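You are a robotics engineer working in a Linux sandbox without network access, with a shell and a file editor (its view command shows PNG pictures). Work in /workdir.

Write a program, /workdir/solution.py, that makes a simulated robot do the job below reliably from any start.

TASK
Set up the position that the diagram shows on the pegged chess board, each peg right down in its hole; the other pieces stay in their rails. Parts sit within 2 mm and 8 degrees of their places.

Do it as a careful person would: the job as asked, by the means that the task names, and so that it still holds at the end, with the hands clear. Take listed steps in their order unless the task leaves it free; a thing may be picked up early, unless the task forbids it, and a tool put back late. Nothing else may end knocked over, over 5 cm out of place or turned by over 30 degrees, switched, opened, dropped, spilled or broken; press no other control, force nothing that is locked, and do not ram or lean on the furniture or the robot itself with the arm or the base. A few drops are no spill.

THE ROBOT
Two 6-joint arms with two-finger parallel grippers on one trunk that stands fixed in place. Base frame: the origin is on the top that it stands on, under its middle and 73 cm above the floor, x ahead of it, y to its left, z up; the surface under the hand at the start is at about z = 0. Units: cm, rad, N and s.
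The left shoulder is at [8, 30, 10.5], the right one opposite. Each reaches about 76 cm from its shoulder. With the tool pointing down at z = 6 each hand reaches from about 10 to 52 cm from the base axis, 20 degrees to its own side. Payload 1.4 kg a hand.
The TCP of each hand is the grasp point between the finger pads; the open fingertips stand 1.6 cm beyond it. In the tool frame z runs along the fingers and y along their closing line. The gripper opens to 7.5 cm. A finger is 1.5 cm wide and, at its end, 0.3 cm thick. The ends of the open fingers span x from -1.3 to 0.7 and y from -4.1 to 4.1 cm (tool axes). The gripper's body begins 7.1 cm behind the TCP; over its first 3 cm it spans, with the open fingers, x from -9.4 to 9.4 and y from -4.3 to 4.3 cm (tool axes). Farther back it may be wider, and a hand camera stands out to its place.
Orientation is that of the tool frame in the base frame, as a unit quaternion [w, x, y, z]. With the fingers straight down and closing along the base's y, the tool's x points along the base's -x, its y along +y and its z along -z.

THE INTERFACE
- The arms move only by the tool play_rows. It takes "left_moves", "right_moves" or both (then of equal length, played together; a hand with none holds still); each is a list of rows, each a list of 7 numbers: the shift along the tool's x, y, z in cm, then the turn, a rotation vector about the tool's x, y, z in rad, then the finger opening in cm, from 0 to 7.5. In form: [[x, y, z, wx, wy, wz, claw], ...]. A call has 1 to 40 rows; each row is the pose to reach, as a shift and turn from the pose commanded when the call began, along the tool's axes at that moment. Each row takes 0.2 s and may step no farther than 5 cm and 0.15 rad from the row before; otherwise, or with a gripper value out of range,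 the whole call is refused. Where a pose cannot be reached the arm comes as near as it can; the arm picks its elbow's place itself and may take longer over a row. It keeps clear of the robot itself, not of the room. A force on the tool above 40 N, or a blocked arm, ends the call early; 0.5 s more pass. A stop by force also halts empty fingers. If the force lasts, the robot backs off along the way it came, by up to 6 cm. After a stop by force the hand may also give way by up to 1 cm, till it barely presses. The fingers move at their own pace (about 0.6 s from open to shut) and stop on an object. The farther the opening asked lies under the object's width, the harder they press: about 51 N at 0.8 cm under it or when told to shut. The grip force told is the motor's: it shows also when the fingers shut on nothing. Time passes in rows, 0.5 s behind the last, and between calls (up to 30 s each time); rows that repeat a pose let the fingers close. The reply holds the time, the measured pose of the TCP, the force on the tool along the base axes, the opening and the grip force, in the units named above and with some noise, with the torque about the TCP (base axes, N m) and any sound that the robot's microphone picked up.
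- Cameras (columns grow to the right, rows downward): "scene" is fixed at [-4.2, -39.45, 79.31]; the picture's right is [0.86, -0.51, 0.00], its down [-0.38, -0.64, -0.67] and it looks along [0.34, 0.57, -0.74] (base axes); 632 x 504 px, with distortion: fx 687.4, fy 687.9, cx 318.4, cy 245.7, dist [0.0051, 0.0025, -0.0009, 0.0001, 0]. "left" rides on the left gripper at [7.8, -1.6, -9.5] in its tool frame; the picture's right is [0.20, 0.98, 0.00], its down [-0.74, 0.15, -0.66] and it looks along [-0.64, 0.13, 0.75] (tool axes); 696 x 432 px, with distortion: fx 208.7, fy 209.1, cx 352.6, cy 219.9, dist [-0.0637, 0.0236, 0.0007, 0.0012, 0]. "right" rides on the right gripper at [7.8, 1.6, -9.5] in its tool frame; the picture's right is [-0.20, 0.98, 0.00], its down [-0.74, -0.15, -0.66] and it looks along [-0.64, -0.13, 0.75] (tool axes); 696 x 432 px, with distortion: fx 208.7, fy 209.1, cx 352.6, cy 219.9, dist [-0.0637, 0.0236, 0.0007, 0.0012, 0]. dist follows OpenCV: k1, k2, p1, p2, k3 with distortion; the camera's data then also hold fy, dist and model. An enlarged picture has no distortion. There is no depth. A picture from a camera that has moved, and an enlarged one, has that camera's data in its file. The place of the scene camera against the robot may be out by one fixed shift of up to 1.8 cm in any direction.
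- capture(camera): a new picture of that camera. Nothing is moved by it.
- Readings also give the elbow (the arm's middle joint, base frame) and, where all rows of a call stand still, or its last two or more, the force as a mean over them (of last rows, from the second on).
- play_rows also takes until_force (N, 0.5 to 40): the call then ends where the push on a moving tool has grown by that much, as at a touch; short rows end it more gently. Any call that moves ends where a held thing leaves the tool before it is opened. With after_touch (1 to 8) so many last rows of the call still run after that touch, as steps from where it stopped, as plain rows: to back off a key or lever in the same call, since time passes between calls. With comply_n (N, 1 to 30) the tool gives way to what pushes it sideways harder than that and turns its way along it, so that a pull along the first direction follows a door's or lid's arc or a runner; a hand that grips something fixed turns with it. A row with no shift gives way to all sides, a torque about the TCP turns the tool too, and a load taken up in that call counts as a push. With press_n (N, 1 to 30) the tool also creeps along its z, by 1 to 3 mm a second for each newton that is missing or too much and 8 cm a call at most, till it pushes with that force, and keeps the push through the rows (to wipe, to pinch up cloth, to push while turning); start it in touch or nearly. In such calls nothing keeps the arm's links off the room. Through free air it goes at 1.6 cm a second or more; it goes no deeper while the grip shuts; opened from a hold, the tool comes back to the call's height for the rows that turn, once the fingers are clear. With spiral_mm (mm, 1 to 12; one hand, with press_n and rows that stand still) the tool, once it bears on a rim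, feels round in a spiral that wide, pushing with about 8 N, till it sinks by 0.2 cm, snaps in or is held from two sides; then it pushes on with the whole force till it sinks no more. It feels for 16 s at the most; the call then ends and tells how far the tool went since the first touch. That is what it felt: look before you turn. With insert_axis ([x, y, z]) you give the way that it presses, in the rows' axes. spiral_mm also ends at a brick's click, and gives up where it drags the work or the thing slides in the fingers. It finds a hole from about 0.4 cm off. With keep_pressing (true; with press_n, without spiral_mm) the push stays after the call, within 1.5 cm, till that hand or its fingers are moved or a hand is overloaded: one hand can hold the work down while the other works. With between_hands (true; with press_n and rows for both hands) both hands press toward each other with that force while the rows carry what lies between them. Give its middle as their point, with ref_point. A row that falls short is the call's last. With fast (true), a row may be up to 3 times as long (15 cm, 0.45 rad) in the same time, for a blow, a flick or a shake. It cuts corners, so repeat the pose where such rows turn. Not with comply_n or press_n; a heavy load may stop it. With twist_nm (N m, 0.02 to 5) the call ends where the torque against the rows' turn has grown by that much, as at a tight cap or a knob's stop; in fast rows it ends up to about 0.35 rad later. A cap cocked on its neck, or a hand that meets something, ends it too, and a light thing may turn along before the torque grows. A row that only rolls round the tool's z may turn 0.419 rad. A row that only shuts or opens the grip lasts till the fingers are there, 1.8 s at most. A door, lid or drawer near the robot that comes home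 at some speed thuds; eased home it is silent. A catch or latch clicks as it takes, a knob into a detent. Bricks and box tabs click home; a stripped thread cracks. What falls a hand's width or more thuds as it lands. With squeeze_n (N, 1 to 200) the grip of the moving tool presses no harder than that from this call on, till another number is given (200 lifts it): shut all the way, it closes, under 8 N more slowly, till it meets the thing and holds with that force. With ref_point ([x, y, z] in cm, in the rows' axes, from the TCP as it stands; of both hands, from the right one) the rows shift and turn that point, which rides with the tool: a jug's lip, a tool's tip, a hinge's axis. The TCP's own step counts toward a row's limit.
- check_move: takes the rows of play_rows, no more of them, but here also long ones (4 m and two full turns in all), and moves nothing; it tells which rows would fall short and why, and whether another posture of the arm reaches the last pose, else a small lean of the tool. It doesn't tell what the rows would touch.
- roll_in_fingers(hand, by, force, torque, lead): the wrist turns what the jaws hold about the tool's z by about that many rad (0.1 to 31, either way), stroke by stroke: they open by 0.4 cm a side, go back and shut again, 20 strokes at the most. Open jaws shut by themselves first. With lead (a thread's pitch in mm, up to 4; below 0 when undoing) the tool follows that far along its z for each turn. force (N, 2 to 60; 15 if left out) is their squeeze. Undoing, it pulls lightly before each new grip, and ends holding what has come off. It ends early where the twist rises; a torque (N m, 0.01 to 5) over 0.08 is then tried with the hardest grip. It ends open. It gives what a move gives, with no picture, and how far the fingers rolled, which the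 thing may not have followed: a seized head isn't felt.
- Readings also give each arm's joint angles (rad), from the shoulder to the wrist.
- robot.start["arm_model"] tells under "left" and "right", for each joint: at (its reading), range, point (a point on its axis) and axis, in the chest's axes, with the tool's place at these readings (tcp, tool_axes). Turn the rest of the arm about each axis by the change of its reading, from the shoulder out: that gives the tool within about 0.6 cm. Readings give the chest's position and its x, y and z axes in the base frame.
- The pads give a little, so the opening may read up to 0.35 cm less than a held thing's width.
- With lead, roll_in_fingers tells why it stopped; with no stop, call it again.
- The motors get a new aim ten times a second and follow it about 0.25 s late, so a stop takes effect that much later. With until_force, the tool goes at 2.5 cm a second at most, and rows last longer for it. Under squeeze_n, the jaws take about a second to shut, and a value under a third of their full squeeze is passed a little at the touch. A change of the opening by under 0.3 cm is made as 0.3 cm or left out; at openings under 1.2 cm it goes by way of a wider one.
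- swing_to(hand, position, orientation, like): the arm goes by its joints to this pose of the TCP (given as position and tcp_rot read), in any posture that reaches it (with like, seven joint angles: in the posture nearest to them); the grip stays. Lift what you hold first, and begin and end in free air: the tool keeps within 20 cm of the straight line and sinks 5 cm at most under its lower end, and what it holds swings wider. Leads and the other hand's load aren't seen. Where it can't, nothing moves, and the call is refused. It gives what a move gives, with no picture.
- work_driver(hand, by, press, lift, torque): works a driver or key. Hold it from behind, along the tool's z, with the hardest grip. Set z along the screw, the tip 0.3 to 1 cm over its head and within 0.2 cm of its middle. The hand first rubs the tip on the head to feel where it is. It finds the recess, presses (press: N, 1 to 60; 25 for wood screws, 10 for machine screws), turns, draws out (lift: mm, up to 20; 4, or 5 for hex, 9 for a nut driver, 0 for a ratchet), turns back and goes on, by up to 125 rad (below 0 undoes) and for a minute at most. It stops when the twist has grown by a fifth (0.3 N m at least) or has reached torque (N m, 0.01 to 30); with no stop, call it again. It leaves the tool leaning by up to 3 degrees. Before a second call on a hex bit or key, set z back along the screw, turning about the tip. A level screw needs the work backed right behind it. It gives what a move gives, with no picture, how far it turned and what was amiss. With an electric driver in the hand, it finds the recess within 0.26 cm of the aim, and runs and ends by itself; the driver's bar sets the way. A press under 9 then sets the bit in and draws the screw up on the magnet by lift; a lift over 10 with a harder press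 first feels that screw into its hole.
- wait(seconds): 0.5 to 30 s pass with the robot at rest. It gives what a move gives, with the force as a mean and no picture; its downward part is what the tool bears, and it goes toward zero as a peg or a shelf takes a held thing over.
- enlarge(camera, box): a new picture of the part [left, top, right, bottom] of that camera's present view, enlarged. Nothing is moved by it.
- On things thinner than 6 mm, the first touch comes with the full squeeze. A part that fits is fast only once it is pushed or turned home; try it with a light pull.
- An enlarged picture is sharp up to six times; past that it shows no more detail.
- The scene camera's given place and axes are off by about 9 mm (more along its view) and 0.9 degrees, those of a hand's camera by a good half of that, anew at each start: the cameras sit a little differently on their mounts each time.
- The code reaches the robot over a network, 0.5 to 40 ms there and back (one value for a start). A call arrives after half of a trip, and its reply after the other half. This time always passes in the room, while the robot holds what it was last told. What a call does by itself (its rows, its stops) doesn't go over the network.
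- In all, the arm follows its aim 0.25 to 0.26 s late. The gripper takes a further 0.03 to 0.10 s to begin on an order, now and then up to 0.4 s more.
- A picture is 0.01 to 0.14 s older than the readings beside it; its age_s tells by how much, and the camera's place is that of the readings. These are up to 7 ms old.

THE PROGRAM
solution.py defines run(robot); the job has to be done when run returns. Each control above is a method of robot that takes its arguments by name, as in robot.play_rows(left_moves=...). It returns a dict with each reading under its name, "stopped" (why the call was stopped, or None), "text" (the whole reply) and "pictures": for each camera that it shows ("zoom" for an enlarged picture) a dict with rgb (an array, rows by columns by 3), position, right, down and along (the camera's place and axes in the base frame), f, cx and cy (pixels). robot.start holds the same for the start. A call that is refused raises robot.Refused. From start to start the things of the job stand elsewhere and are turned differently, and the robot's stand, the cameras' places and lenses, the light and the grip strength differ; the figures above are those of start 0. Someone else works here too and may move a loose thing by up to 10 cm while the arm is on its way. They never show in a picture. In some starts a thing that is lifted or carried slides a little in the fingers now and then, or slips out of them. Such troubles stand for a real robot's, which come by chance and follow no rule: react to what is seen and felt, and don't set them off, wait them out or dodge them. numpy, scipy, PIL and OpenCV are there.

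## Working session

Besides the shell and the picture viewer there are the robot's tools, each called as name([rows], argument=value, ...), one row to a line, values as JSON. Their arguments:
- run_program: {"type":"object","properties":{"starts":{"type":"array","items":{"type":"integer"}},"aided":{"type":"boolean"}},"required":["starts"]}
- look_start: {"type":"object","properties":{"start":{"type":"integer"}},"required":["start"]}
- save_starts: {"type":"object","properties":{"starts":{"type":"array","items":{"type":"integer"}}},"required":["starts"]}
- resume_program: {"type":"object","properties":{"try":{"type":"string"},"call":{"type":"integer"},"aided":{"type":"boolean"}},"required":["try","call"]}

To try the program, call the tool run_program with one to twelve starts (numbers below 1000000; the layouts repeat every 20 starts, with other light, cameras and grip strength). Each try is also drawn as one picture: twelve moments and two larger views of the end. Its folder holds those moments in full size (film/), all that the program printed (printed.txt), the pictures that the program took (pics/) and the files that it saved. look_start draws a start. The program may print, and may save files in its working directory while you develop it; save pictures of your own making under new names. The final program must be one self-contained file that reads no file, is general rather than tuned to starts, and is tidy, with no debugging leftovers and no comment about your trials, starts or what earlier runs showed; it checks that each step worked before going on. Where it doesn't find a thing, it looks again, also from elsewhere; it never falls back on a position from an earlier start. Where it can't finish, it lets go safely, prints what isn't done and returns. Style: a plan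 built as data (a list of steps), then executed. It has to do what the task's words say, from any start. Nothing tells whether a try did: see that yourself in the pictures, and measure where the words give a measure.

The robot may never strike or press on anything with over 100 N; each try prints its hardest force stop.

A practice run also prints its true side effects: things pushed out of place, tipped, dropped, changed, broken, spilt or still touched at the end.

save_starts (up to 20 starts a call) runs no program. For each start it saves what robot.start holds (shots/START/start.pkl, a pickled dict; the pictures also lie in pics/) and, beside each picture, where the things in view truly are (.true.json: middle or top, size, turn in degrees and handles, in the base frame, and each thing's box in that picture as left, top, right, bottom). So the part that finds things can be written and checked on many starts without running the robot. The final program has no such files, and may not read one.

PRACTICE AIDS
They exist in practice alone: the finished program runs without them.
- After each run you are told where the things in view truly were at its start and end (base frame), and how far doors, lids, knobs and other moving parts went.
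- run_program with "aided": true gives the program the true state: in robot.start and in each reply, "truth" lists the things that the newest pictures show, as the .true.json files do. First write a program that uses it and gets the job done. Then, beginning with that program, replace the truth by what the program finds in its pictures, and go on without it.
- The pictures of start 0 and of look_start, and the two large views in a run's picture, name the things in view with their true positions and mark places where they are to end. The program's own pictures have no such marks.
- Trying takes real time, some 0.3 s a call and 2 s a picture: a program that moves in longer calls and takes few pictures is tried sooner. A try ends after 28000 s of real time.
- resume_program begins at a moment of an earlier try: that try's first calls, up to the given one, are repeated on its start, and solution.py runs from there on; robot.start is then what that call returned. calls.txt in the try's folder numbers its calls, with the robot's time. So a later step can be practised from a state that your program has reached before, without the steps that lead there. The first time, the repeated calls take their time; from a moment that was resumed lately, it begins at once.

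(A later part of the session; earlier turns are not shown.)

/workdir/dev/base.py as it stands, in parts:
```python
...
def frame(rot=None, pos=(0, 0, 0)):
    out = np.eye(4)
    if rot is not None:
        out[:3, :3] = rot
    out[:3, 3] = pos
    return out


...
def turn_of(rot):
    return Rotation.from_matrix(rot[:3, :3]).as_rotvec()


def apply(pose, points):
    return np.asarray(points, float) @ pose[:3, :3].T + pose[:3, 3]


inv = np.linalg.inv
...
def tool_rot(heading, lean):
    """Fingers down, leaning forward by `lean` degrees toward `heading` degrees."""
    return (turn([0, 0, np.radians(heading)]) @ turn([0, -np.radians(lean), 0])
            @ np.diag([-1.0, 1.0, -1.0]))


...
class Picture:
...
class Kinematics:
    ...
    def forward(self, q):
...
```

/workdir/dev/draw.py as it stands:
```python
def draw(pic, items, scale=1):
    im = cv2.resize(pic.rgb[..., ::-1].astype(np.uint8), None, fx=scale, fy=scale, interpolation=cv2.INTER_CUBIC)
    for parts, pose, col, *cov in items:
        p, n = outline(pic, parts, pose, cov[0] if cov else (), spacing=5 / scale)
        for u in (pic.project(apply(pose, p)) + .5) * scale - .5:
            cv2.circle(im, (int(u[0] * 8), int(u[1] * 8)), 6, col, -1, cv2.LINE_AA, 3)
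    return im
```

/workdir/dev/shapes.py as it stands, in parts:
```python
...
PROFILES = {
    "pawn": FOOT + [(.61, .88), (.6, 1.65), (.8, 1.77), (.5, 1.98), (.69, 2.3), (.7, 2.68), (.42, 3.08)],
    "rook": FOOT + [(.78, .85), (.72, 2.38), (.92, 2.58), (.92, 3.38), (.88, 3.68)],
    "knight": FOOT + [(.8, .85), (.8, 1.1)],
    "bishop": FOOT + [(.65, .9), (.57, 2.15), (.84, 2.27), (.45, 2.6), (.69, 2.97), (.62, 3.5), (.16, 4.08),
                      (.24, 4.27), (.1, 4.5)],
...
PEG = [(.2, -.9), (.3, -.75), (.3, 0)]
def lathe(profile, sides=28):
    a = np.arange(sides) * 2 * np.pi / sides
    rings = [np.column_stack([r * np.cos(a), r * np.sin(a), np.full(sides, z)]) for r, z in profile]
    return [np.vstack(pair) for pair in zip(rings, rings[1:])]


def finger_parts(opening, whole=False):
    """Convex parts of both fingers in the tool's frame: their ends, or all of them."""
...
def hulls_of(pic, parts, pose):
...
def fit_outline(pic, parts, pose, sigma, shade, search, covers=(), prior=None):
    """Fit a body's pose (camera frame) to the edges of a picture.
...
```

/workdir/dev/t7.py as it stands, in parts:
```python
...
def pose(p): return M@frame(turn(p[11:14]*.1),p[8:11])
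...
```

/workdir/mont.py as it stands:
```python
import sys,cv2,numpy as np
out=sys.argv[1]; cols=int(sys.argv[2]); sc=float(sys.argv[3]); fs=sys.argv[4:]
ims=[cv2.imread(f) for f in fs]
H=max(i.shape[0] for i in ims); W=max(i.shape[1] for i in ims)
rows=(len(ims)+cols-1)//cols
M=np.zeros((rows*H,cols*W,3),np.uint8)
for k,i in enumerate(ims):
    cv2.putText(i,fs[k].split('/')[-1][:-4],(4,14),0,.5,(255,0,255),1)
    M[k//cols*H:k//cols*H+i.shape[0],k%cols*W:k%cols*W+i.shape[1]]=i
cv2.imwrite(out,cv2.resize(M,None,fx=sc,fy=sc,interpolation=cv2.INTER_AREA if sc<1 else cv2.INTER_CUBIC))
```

```bash
cd /workdir/runs; cd $(ls -d * | tail -1); pwd; cut -c1-260 log.txt; cd pics; python3 /workdir/mont.py /workdir/tmp/m.png 3 .8 $(ls *zoom.png | sed -n '3,5p;6,7p;10,12p;16,19p')
```

```text
/workdir/runs/006_start17
   look  28 0.16 tip [ 2.16  6.15 14.17]  F [-3.5  3.1 -2.7] w 7.5
calib 0.6256677272066837 [-0.01 -0.29  0.23] [ 0.07  0.07 -0.01]
===== pawn
   look above 41 0.22 tip [-1.7  19.34  7.87] [1.25 1.97 3.01] F [ 3.2 -1.1  1.9] w 3.42
   look near 29 0.32 tip [-2.73 19.54  2.82] [1.12 2.35 0.48] F [ 3.  -1.4  1. ] w 3.42
   settle [20.5, 3.1, 2.9, 0.7]
   look at 25 0.21 tip [-2.18 19.11  0.93] [-0.4  -0.06 -0.39] F [-1.7 -0.3  1. ] w 3.42
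   look shut 26 0.30 tip [-2.41 19.16  0.89] [-0.12  0.71 -0.41] F [-0.7 -0.1  3.5] w 1.43
grip 49.5
  lift [-2.39 19.18  0.91] [-1.6 -0.4  0.5] 1.43
  lift [-2.44 19.22  0.96] [-3.  -0.1 -2.4] 1.43
  lift [-2.45 19.24  1.28] [-1.3 -0.6 -2.8] 1.43
  lift [-2.49 19.25  1.65] [-1.3  0.1 -2.1] 1.43
  lift [-2.89 19.4   1.84] [-0.4 -0.4 -1.6] 1.43
   look up 35 0.17 tip [-2.34 19.14  7.83] [ 0.4   1.78 -0.53] F [ 0.3 -0.4 -2.2] w 1.43
   look over 36 0.16 tip [-5.9   8.29  8.5 ] [ 0.49  2.21 -2.43] F [-3.7  2.5 -1.9] w 1.43
   look low 31 0.21 tip [-5.27  7.91  3.77] [ 0.73  2.2  -0.85] F [ 0.8 -0.3  1.6] w 1.43
   settle [23.1, 7.8, 2.4, 3.2, 2.7, 1.8, 2.1, 1.4, 1.6, 1.6, 1.3, 1.4]
   look hover 26 0.20 tip [-4.51  7.48  2.31] [-0.85 -0.27 -0.56] F [0.2 0.1 0.1] w 1.43
  peg err [ 0.13 -0.11  0.02]
   settle [3.3, 1.8, 1.5, 1.6, 1.4, 1.3, 1.5, 1.4, 1.4, 1.4, 1.7, 1.6]
   look hover 30 0.21 tip [-4.64  7.56  2.27] [-0.64  0.06 -0.32] F [0.5 0.4 0.7] w 1.43
  peg err [-0.01 -0.02 -0.02]
   !! None ['the left tool went since the first touch: [0.0, 0.02, -0.03]']
time 18.5
   look in 23 0.21 tip [-4.61  7.58  1.11] [-3.63 -3.2  -1.68] F [-1.8  1.5 10.8] w 1.43
  peg [ 0.13 -0.1  -0.86]
   !! stopped in row 1 (left hand): the force on the tool passed its limit at 40 N (the readings are from after the stop); the commanded pose is now the measured one ['stops so far: 1, the hardest at 40 N', 'stopped in row 1 (left hand): the force on the tool 
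   look open 20 0.25 tip [-4.79  7.77  0.53] [-2.97 -2.49 -1.55] F [-0.3  1.8  2.6] w 3.42
   !! None ['stops so far: 1, the hardest at 40 N']
   !! None ['stops so far: 1, the hardest at 40 N']
===== king
   !! None ['stops so far: 1, the hardest at 40 N']
no board
   !! None ['stops so far: 1, the hardest at 40 N']
no board
   !! None ['stops so far: 1, the hardest at 40 N']
   !! None ['stops so far: 1, the hardest at 40 N']
   settle [26.0, 2.8, 0.9]
no board
   !! None ['stops so far: 1, the hardest at 40 N']
no board
grip 49.9
   !! None ['stops so far: 1, the hardest at 40 N']
  lift [ 2.39 21.85  2.17] [ 0.1 -1.   0.8] 1.68
   !! None ['stops so far: 1, the hardest at 40 N']
  lift [ 2.34 21.87  2.17] [-1.8 -0.1 -2. ] 1.68
   !! None ['stops so far: 1, the hardest at 40 N']
  lift [ 2.3  21.88  2.47] [-1.5  0.1 -2.8] 1.68
   !! None ['stops so far: 1, the hardest at 40 N']
  lift [ 2.34 21.86  2.92] [-2.  -0.3 -2.4] 1.68
   !! None ['stops so far: 1, the hardest at 40 N']
  lift [ 2.29 21.89  3.22] [-1.4 -1.3 -2.9] 1.68
   !! None ['stops so far: 1, the hardest at 40 N']
   look up 45 0.18 tip [ 3.38 21.08  9.43] [-0.67 -0.54  0.41] F [ 0.8 -1.7 -2. ] w 1.68
   !! None ['stops so far: 1, the hardest at 40 N']
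   look over 43 0.15 tip [-8.31 -6.89  9.96] [-1.33 -1.03 -0.94] F [-2.2  3.8 -3.5] w 1.68
   !! None ['stops so far: 1, the hardest at 40 N']
   look low 40 0.17 tip [-8.08 -7.06  5.35] [ 0.82 -0.07  0.08] F [-0.9 -0.2  0.7] w 1.68
   !! None ['stops so far: 1, the hardest at 40 N']
   !! None ['stops so far: 1, the hardest at 40 N']
   !! None ['stops so far: 1, the hardest at 40 N']
   !! None ['stops so far: 1, the hardest at 40 N']
   !! None ['stops so far: 1, the hardest at 40 N']
   !! None ['stops so far: 1, the hardest at 40 N']
   !! None ['stops so far: 1, the hardest at 40 N']
   !! None ['stops so far: 1, the hardest at 40 N']
   !! None ['stops so far: 1, the hardest at 40 N']
   !! None ['stops so far: 1, the hardest at 40 N']
   !! None ['stops so far: 1, the hardest at 40 N']
   !! None ['stops so far: 1, the hardest at 40 N']
   settle [27.3, 4.7, 4.6, 2.8, 2.3, 2.4, 2.3, 2.4, 2.3, 2.2, 2.2, 2.2]
   look hover 40 0.17 tip [-7.42 -7.67  3.64] [-0.83 -1.86  0.83] F [-0.3  0.5  0.4] w 1.68
  peg err [ 0.04 -0.15  0.09]
   !! None ['stops so far: 1, the hardest at 40 N']
   !! None ['stops so far: 1, the hardest at 40 N']
   !! None ['stops so far: 1, the hardest at 40 N']
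   !! None ['stops so far: 1, the hardest at 40 N']
   !! None ['stops so far: 1, the hardest at 40 N']
   !! None ['stops so far: 1, the hardest at 40 N']
   !! None ['stops so far: 1, the hardest at 40 N']
   !! None ['stops so far: 1, the hardest at 40 N']
   !! None ['stops so far: 1, the hardest at 40 N']
   !! None ['stops so far: 1, the hardest at 40 N']
   !! None ['stops so far: 1, the hardest at 40 N']
   !! None ['stops so far: 1, the hardest at 40 N']
   settle [3.3, 3.0, 2.5, 2.4, 2.4, 2.4, 2.4, 2.4, 2.3, 2.3, 2.3, 2.5]
   look hover 40 0.18 tip [-7.42 -7.65  3.64] [-0.8  -1.81  1.08] F [-0.1  1.   2. ] w 1.68
  peg err [ 0.05 -0.12  0.09]
   !! None ['stops so far: 1, the hardest at 40 N']
   !! None ['stops so far: 1, the hardest at 40 N']
   !! None ['stops so far: 1, the hardest at 40 N']
   !! None ['stops so far: 1, the hardest at 40 N']
   !! None ['stops so far: 1, the hardest at 40 N']
   !! None ['stops so far: 1, the hardest at 40 N']
   !! None ['stops so far: 1, the hardest at 40 N']
   !! None ['stops so far: 1, the hardest at 40 N']
   !! None ['stops so far: 1, the hardest at 40 N']
   !! None ['stops so far: 1, the hardest at 40 N']
   !! None ['stops so far: 1, the hardest at 40 N']
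   !! None ['stops so far: 1, the hardest at 40 N']
   settle [3.0, 2.6, 2.5, 2.5, 2.5, 2.5, 2.5, 2.5, 2.5, 2.5, 2.5, 2.5]
   look hover 41 0.21 tip [-7.42 -7.64  3.63] [-0.8  -1.83  1.07] F [-0.5 -0.4  3. ] w 1.68
  peg err [ 0.04 -0.12  0.08]
   !! None ['the left tool went since the first touch: [0.58, -0.57, -0.05]', 'stops so far: 1, the hardest at 40 N']
time 6.700000000000003
   look in 37 0.21 tip [-6.78 -8.27  3.62] [-4.15 -4.42  1.75] F [ 2.3 -3.9 10.3] w 1.68
  peg [ 0.83 -0.93  0.38]
   !! None ['stops so far: 1, the hardest at 40 N']
   look open 33 0.17 tip [-7.95 -6.26  1.52] [ 0.7  -1.65  1.65] F [-0.4  0.1  1. ] w 3.39
   !! None ['stops so far: 1, the hardest at 40 N']
   !! None ['stops so far: 1, the hardest at 40 N']
===== rook
   !! None ['stops so far: 1, the hardest at 40 N']
   look above 27 0.28 tip [-10.13  18.88   8.46] [-0.7  -1.2   2.78] F [ 0.5 -0.7  1.4] w 3.39
   !! None ['stops so far: 1, the hardest at 40 N']
   look near 15 0.49 tip [-11.81  19.49   3.46] [0.79 1.84 0.61] F [ 3.  -0.8  1.9] w 3.39
   !! None ['stops so far: 1, the hardest at 40 N']
   !! None ['stops so far: 1, the hardest at 40 N']
   !! None ['stops so far: 1, the hardest at 40 N']
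   !! None ['stops so far: 1, the hardest at 40 N']
   settle [20.4, 3.1, 2.4, 5.3, 0.9]
   look at 16 0.36 tip [-11.33  19.1    1.4 ] [-0.03  0.26 -0.12] F [-0.1  1.3  1.2] w 3.39
   !! None ['stops so far: 1, the hardest at 40 N']
   !! None ['stops so far: 1, the hardest at 40 N']
   !! None ['stops so far: 1, the hardest at 40 N']
   !! None ['stops so far: 1, the hardest at 40 N']
   settle [2.0, 1.9, 1.5, 1.8, 0.5]
   look at 17 0.39 tip [-11.58  19.07   1.51] [0.17 0.24 0.06] F [ 1.1 -1.5  1.9] w 3.39
   !! None ['stops so far: 1, the hardest at 40 N']
   look shut 13 0.42 tip [-11.36  19.06   1.52] [-0.19  0.03 -0.46] F [ 1.2 -0.5  2.4] w 1.71
grip 49.7
   !! None ['stops so far: 1, the hardest at 40 N']
  lift [-11.36  19.08   1.52] [ 1.8  1.4 -1. ] 1.71
   !! None ['stops so far: 1, the hardest at 40 N']
  lift [-11.43  19.11   1.6 ] [-0.4  1.  -2.7] 1.71
   !! None ['stops so far: 1, the hardest at 40 N']
  lift [-11.38  19.1    2.06] [ 1.   0.  -3.5] 1.71
   !! None ['stops so far: 1, the hardest at 40 N']
  lift [-11.29  19.04   2.63] [ 0.8  0.5 -2.3] 1.71
   !! None ['stops so far: 1, the hardest at 40 N']
  lift [-11.26  19.07   3.13] [-0.1  0.9 -1.8] 1.71
   !! None ['stops so far: 1, the hardest at 40 N']
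   look up 19 0.26 tip [-10.92  18.82   9.5 ] [-0.73 -1.22 -0.24] F [-0.5 -0.1 -2.1] w 1.71
   !! None ['stops so far: 1, the hardest at 40 N']
   look over 34 0.18 tip [-11.49   2.48   9.09] [ 0.65  1.12 -2.08] F [-1.8  3.7 -2. ] w 1.71
   !! None ['stops so far: 1, the hardest at 40 N']
   look low 29 0.18 tip [-11.05   1.97   4.28] [ 1.12  1.21 -1.2 ] F [ 0.  -0.5  1.8] w 1.71
   !! None ['stops so far: 1, the hardest at 40 N']
   !! None ['stops so far: 1, the hardest at 40 N']
   !! None ['stops so far: 1, the hardest at 40 N']
   !! None ['stops so far: 1, the hardest at 40 N']
   !! None ['stops so far: 1, the hardest at 40 N']
   !! None ['stops so far: 1, the hardest at 40 N']
   !! None ['stops so far: 1, the hardest at 40 N']
   !! None ['stops so far: 1, the hardest at 40 N']
   !! None ['stops so far: 1, the hardest at 40 N']
   !! None ['stops so far: 1, the hardest at 40 N']
   !! None ['stops so far: 1, the hardest at 40 N']
   !! None ['stops so far: 1, the hardest at 40 N']
   settle [23.4, 4.9, 1.6, 2.2, 3.6, 1.9, 1.7, 1.7, 1.7, 1.6, 1.8, 1.8]
   look hover 29 0.21 tip [-10.36   1.32   2.92] [-1.1  -0.76 -0.29] F [ 0.9 -1.   2.3] w 1.71
  peg err [ 0.03 -0.19  0.  ]
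   !! None ['stops so far: 1, the hardest at 40 N']
   !! None ['stops so far: 1, the hardest at 40 N']
   !! None ['stops so far: 1, the hardest at 40 N']
   !! None ['stops so far: 1, the hardest at 40 N']
   !! None ['stops so far: 1, the hardest at 40 N']
   !! None ['stops so far: 1, the hardest at 40 N']
   !! None ['stops so far: 1, the hardest at 40 N']
   !! None ['stops so far: 1, the hardest at 40 N']
   !! None ['stops so far: 1, the hardest at 40 N']
   !! None ['stops so far: 1, the hardest at 40 N']
   !! None ['stops so far: 1, the hardest at 40 N']
   !! None ['stops so far: 1, the hardest at 40 N']
   settle [3.5, 1.8, 2.1, 2.0, 1.7, 1.6, 1.5, 1.5, 1.6, 1.5, 1.4, 1.4]
   look hover 27 0.22 tip [-10.39   1.41   2.88] [-0.79 -0.76 -0.44] F [ 0.1 -0.3  0.6] w 1.71
  peg err [ 0.   -0.08 -0.04]
   !! None ['the left tool went since the first touch: [0.05, 0.0, -0.04]', 'stops so far: 1, the hardest at 40 N']
time 18.5
   look in 23 0.25 tip [-10.26   1.25   1.72] [-6.02 -3.92  0.33] F [ 1.6 -2.7  8.4] w 1.71
  peg [ 0.27 -0.48 -0.89]
   !! None ['stops so far: 1, the hardest at 40 N']
   look open 16 0.26 tip [-10.93   2.36   0.5 ] [-3.72 -2.45  0.36] F [-1.4  0.6  5.9] w 3.39
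   !! None ['stops so far: 1, the hardest at 40 N']
   !! None ['stops so far: 1, the hardest at 40 N']
```

View /workdir/tmp/m.png

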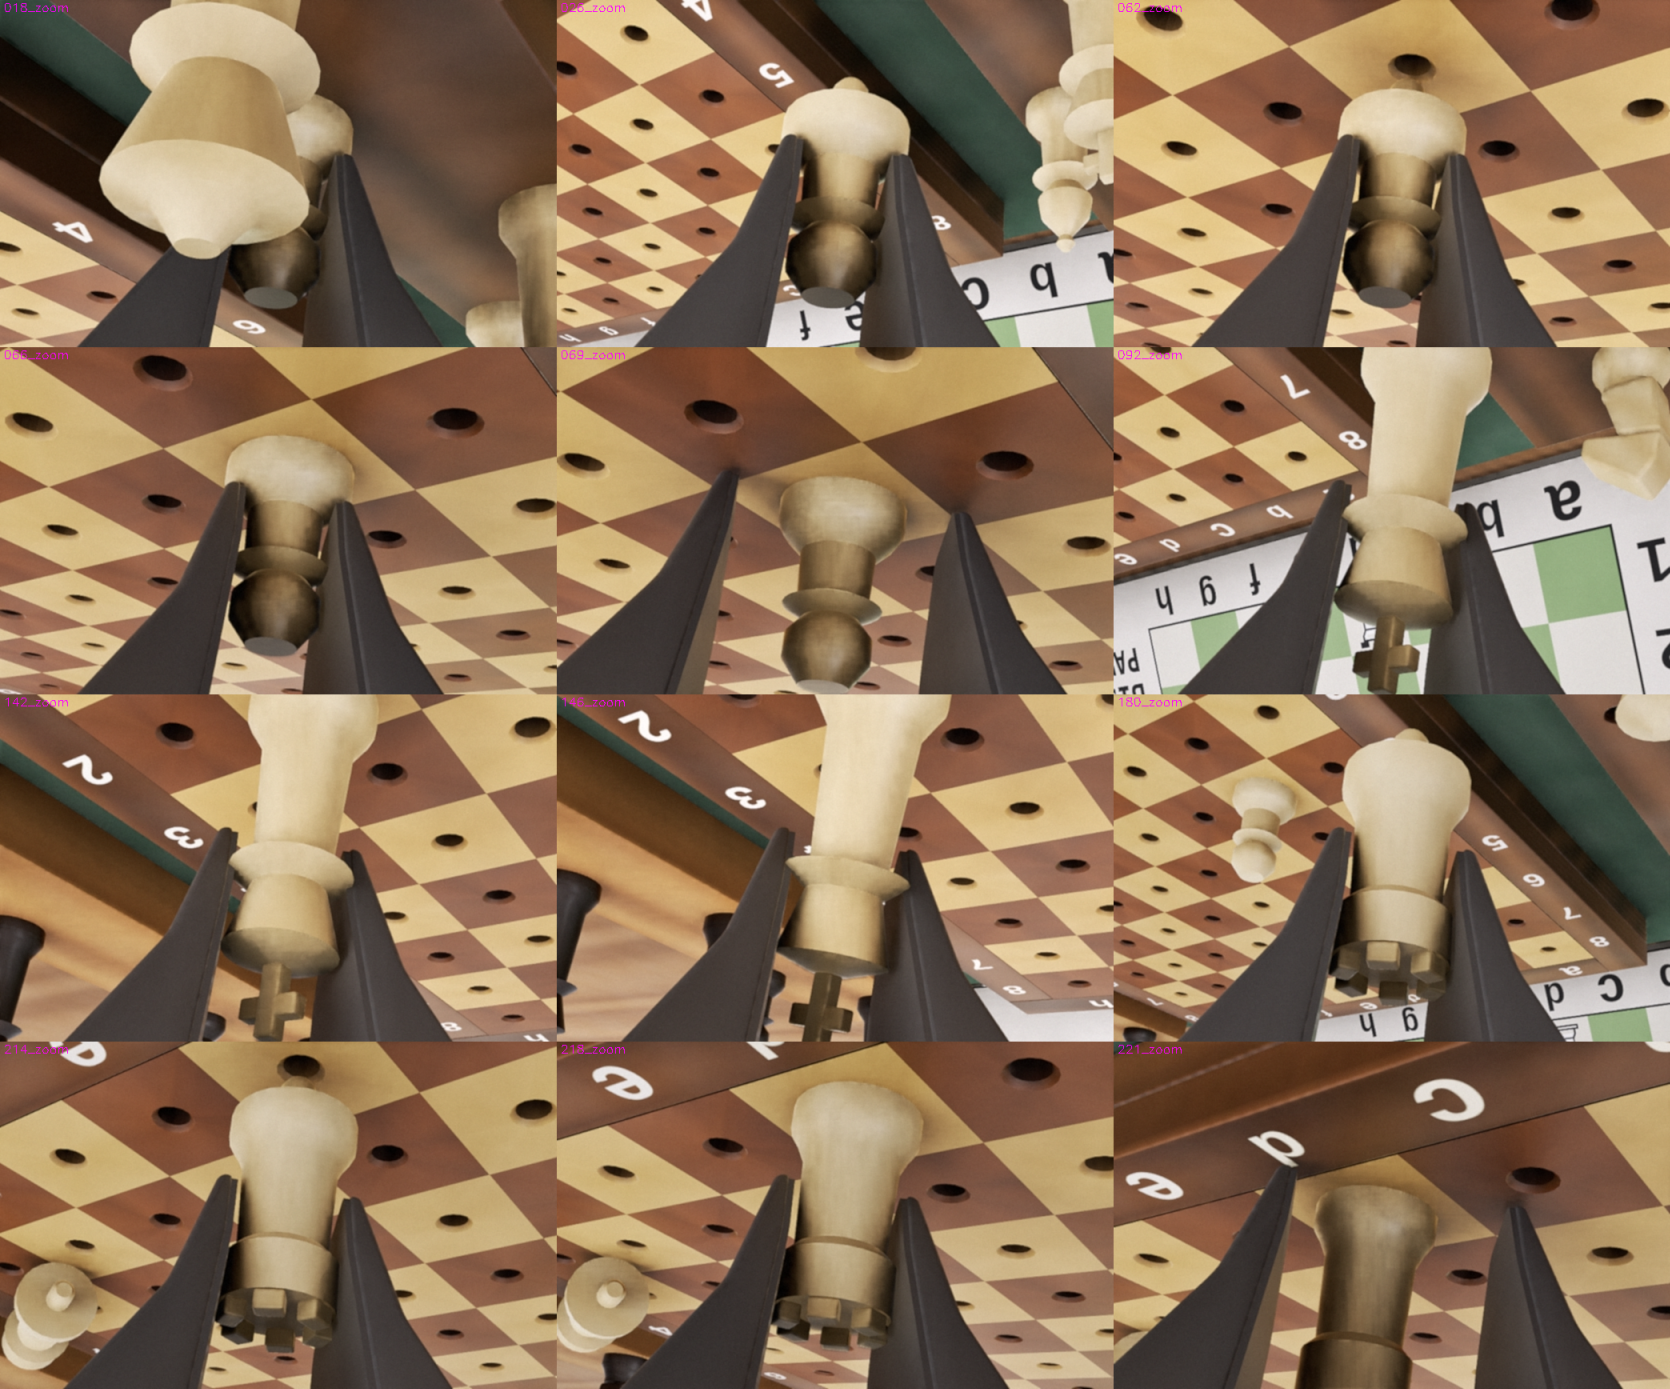

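```bash
cd /workdir/dev && cat > t8.py <<'EOF'
for f in ('base','shapes','draw'): exec(open(f+'.py').read())
import pickle
np.set_printoptions(precision=2,suppress=True,linewidth=150)
for s in (17,2):
    st=pickle.load(open(f'../shots/{s}/start.pkl','rb'))
    out=pickle.load(open(f'../runs/005_start{s}/out.pkl','rb'))
    for h,q0,rec in out:
        K=Kinematics(st,h); E=[];T=[]
        for qc,q,P,F,M in rec:
            J=K.forward(q)[1]; J[:3]/=100
            T.append(J.T@np.r_[F,M]); E.append(qc-q)
        E=np.array(E);T=np.array(T)
        fit=np.array([np.polyfit(E[:,j],T[:,j],1) for j in range(6)])
        print(s,h,'K',fit[:,0],'bias',fit[:,1],'res',(T-E*fit[:,0]-fit[:,1]).std(0))
REC=pickle.load(open('../runs/006_start17/rec.pkl','rb'))
seats={'pawn':1.1,'king':2.3,'rook':1.7}
ims=[]
for r in REC:
    if r['tag']=='calib': continue
    nm,ph=r['tag'].split()
    if ph in('open','released'): continue
    pic=Picture(r['pic'])
    G=frame(tool_rot(0,25)); G[:3,3]=np.array([0,0,seats[nm]])-G[:3,:3]@[0,0,1.6]
    P0=r['fingers']@inv(G)
    parts=lathe(PROFILES[nm])+([] if ph in('shut','in') else lathe(PEG,12))
    cov=hulls_of(pic,finger_parts(r['width'],True),r['fingers'])
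    cov=[]
    P,q=fit_outline(pic,parts,P0,[.15,.15,.001,.3,.3,.3],0,30,cov)
    D=inv(P0)@P; W=inv(r['board'])@pic.pose@P
    print(r['tag'],'%.2f'%q,D[:3,3],np.degrees(turn_of(D)),'| seat',W[:3,3],'axis',np.degrees(W[:2,2]),'peg',apply(W,[0,0,-.9]))
    ims.append(draw(pic,[(parts,P,(0,0,255),cov)],1)[:,170:560])
ims+=[ims[0]*0]*(-len(ims)%4)
cv2.imwrite('../tmp/m.png',np.vstack([np.hstack(ims[i:i+4]) for i in range(0,len(ims),4)]))
EOF
python3 t8.py
```

```text
17 left K [-24.57  33.02 -69.9  -43.23  11.76  -6.96] bias [ 0.04  0.06 -0.05 -0.17 -0.01  0.  ] res [0.16 0.22 0.27 0.31 0.11 0.04]
17 left K [ -24.41   32.33 -102.8   -47.82    3.66   -5.67] bias [ 0.03  0.35  0.13  0.41 -0.02 -0.01] res [0.22 0.43 0.69 0.63 0.08 0.04]
17 right K [-28.24  30.86 -66.17 -41.94  12.6   -7.32] bias [-0.    0.16 -0.01 -0.14  0.02  0.  ] res [0.15 0.24 0.36 0.38 0.09 0.04]
17 right K [ -30.05   27.65 -123.99  -56.26    4.61   -5.42] bias [ 0.05  0.23 -0.04  0.2  -0.02  0.  ] res [0.24 0.51 0.72 0.6  0.09 0.03]
2 left K [-32.25  31.2  -68.87 -44.19  14.4   -7.13] bias [ 0.01  0.15 -0.05  0.07 -0.    0.  ] res [0.15 0.21 0.26 0.38 0.09 0.04]
2 left K [ -31.76   37.51 -114.08  -62.78    5.3    -5.32] bias [ 0.02  0.24  0.17  0.37 -0.02  0.01] res [0.23 0.4  0.63 0.67 0.08 0.03]
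2 right K [-27.98  27.03 -67.31 -44.05  12.33  -7.02] bias [ 0.    0.11 -0.08 -0.1   0.    0.  ] res [0.12 0.2  0.27 0.34 0.09 0.04]
2 right K [ -35.84   22.28 -101.4   -63.84    5.59   -5.72] bias [ 0.03  0.24 -0.17  0.1  -0.02  0.  ] res [0.19 0.51 0.72 0.5  0.08 0.03]
pawn shut 0.42 [0.04 0.06 0.12] [ 0.85 -1.16 -0.  ] | seat [-2.35 19.16 -0.09] axis [-0.71  0.35] peg [-2.34 19.16 -0.99]
pawn up 0.62 [0.06 0.06 0.08] [ 0.54 -0.53  0.  ] | seat [-2.65 19.24  6.7 ] axis [ 1.79 -0.63] peg [-2.68 19.25  5.8 ]
pawn hover 0.61 [0.11 0.05 0.05] [-0.02  0.17  0.  ] | seat [-4.51  7.51  1.22] axis [0.17 0.5 ] peg [-4.52  7.5   0.32]
pawn in 0.61 [0.05 0.05 0.03] [0.03 3.08 0.  ] | seat [-4.48  7.51  0.05] axis [-1.05  1.41] peg [-4.46  7.49 -0.85]
king shut 0.23 [ 0.13 -0.04  0.02] [-0.35 -0.46 -0.  ] | seat [ 2.49 21.7  -0.14] axis [-0.82  0.87] peg [ 2.5  21.68 -1.04]
king up 0.24 [ 0.07 -0.05  0.06] [ 0.07 -1.56 -0.  ] | seat [ 3.03 21.03  7.09] axis [-0.89  1.55] peg [ 3.04 21.01  6.19]
king hover 0.28 [-0.28  0.13 -0.3 ] [-0.37 -2.09  0.  ] | seat [-7.45 -7.39  1.02] axis [-3.08  2.5 ] peg [-7.4  -7.43  0.13]
king in 0.22 [ 0.09 -0.11  0.18] [-0.58 -0.01  0.  ] | seat [-6.62 -8.56  1.52] axis [-4.08  4.51] peg [-6.56 -8.63  0.63]
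rook shut 0.63 [-0.23  0.01  0.04] [-0.45  1.05 -0.  ] | seat [-11.51  19.23  -0.14] axis [ 1.08 -0.24] peg [-11.52  19.23  -1.04]
rook up 0.56 [-0.08  0.04 -0.08] [-0.06  0.14  0.  ] | seat [-11.28  19.05   7.63] axis [-0.27  0.28] peg [-11.28  19.05   6.73]
rook hover 0.61 [-0.03  0.06 -0.11] [ 0.01  0.59 -0.  ] | seat [-10.34   1.44   1.07] axis [-0.35  0.36] peg [-10.34   1.44   0.17]
rook in 0.52 [-0.19  0.08 -0.12] [ 0.11  2.37 -0.  ] | seat [-10.21   1.26  -0.1 ] axis [-2.34  4.27] peg [-10.17   1.19  -1.  ]
```

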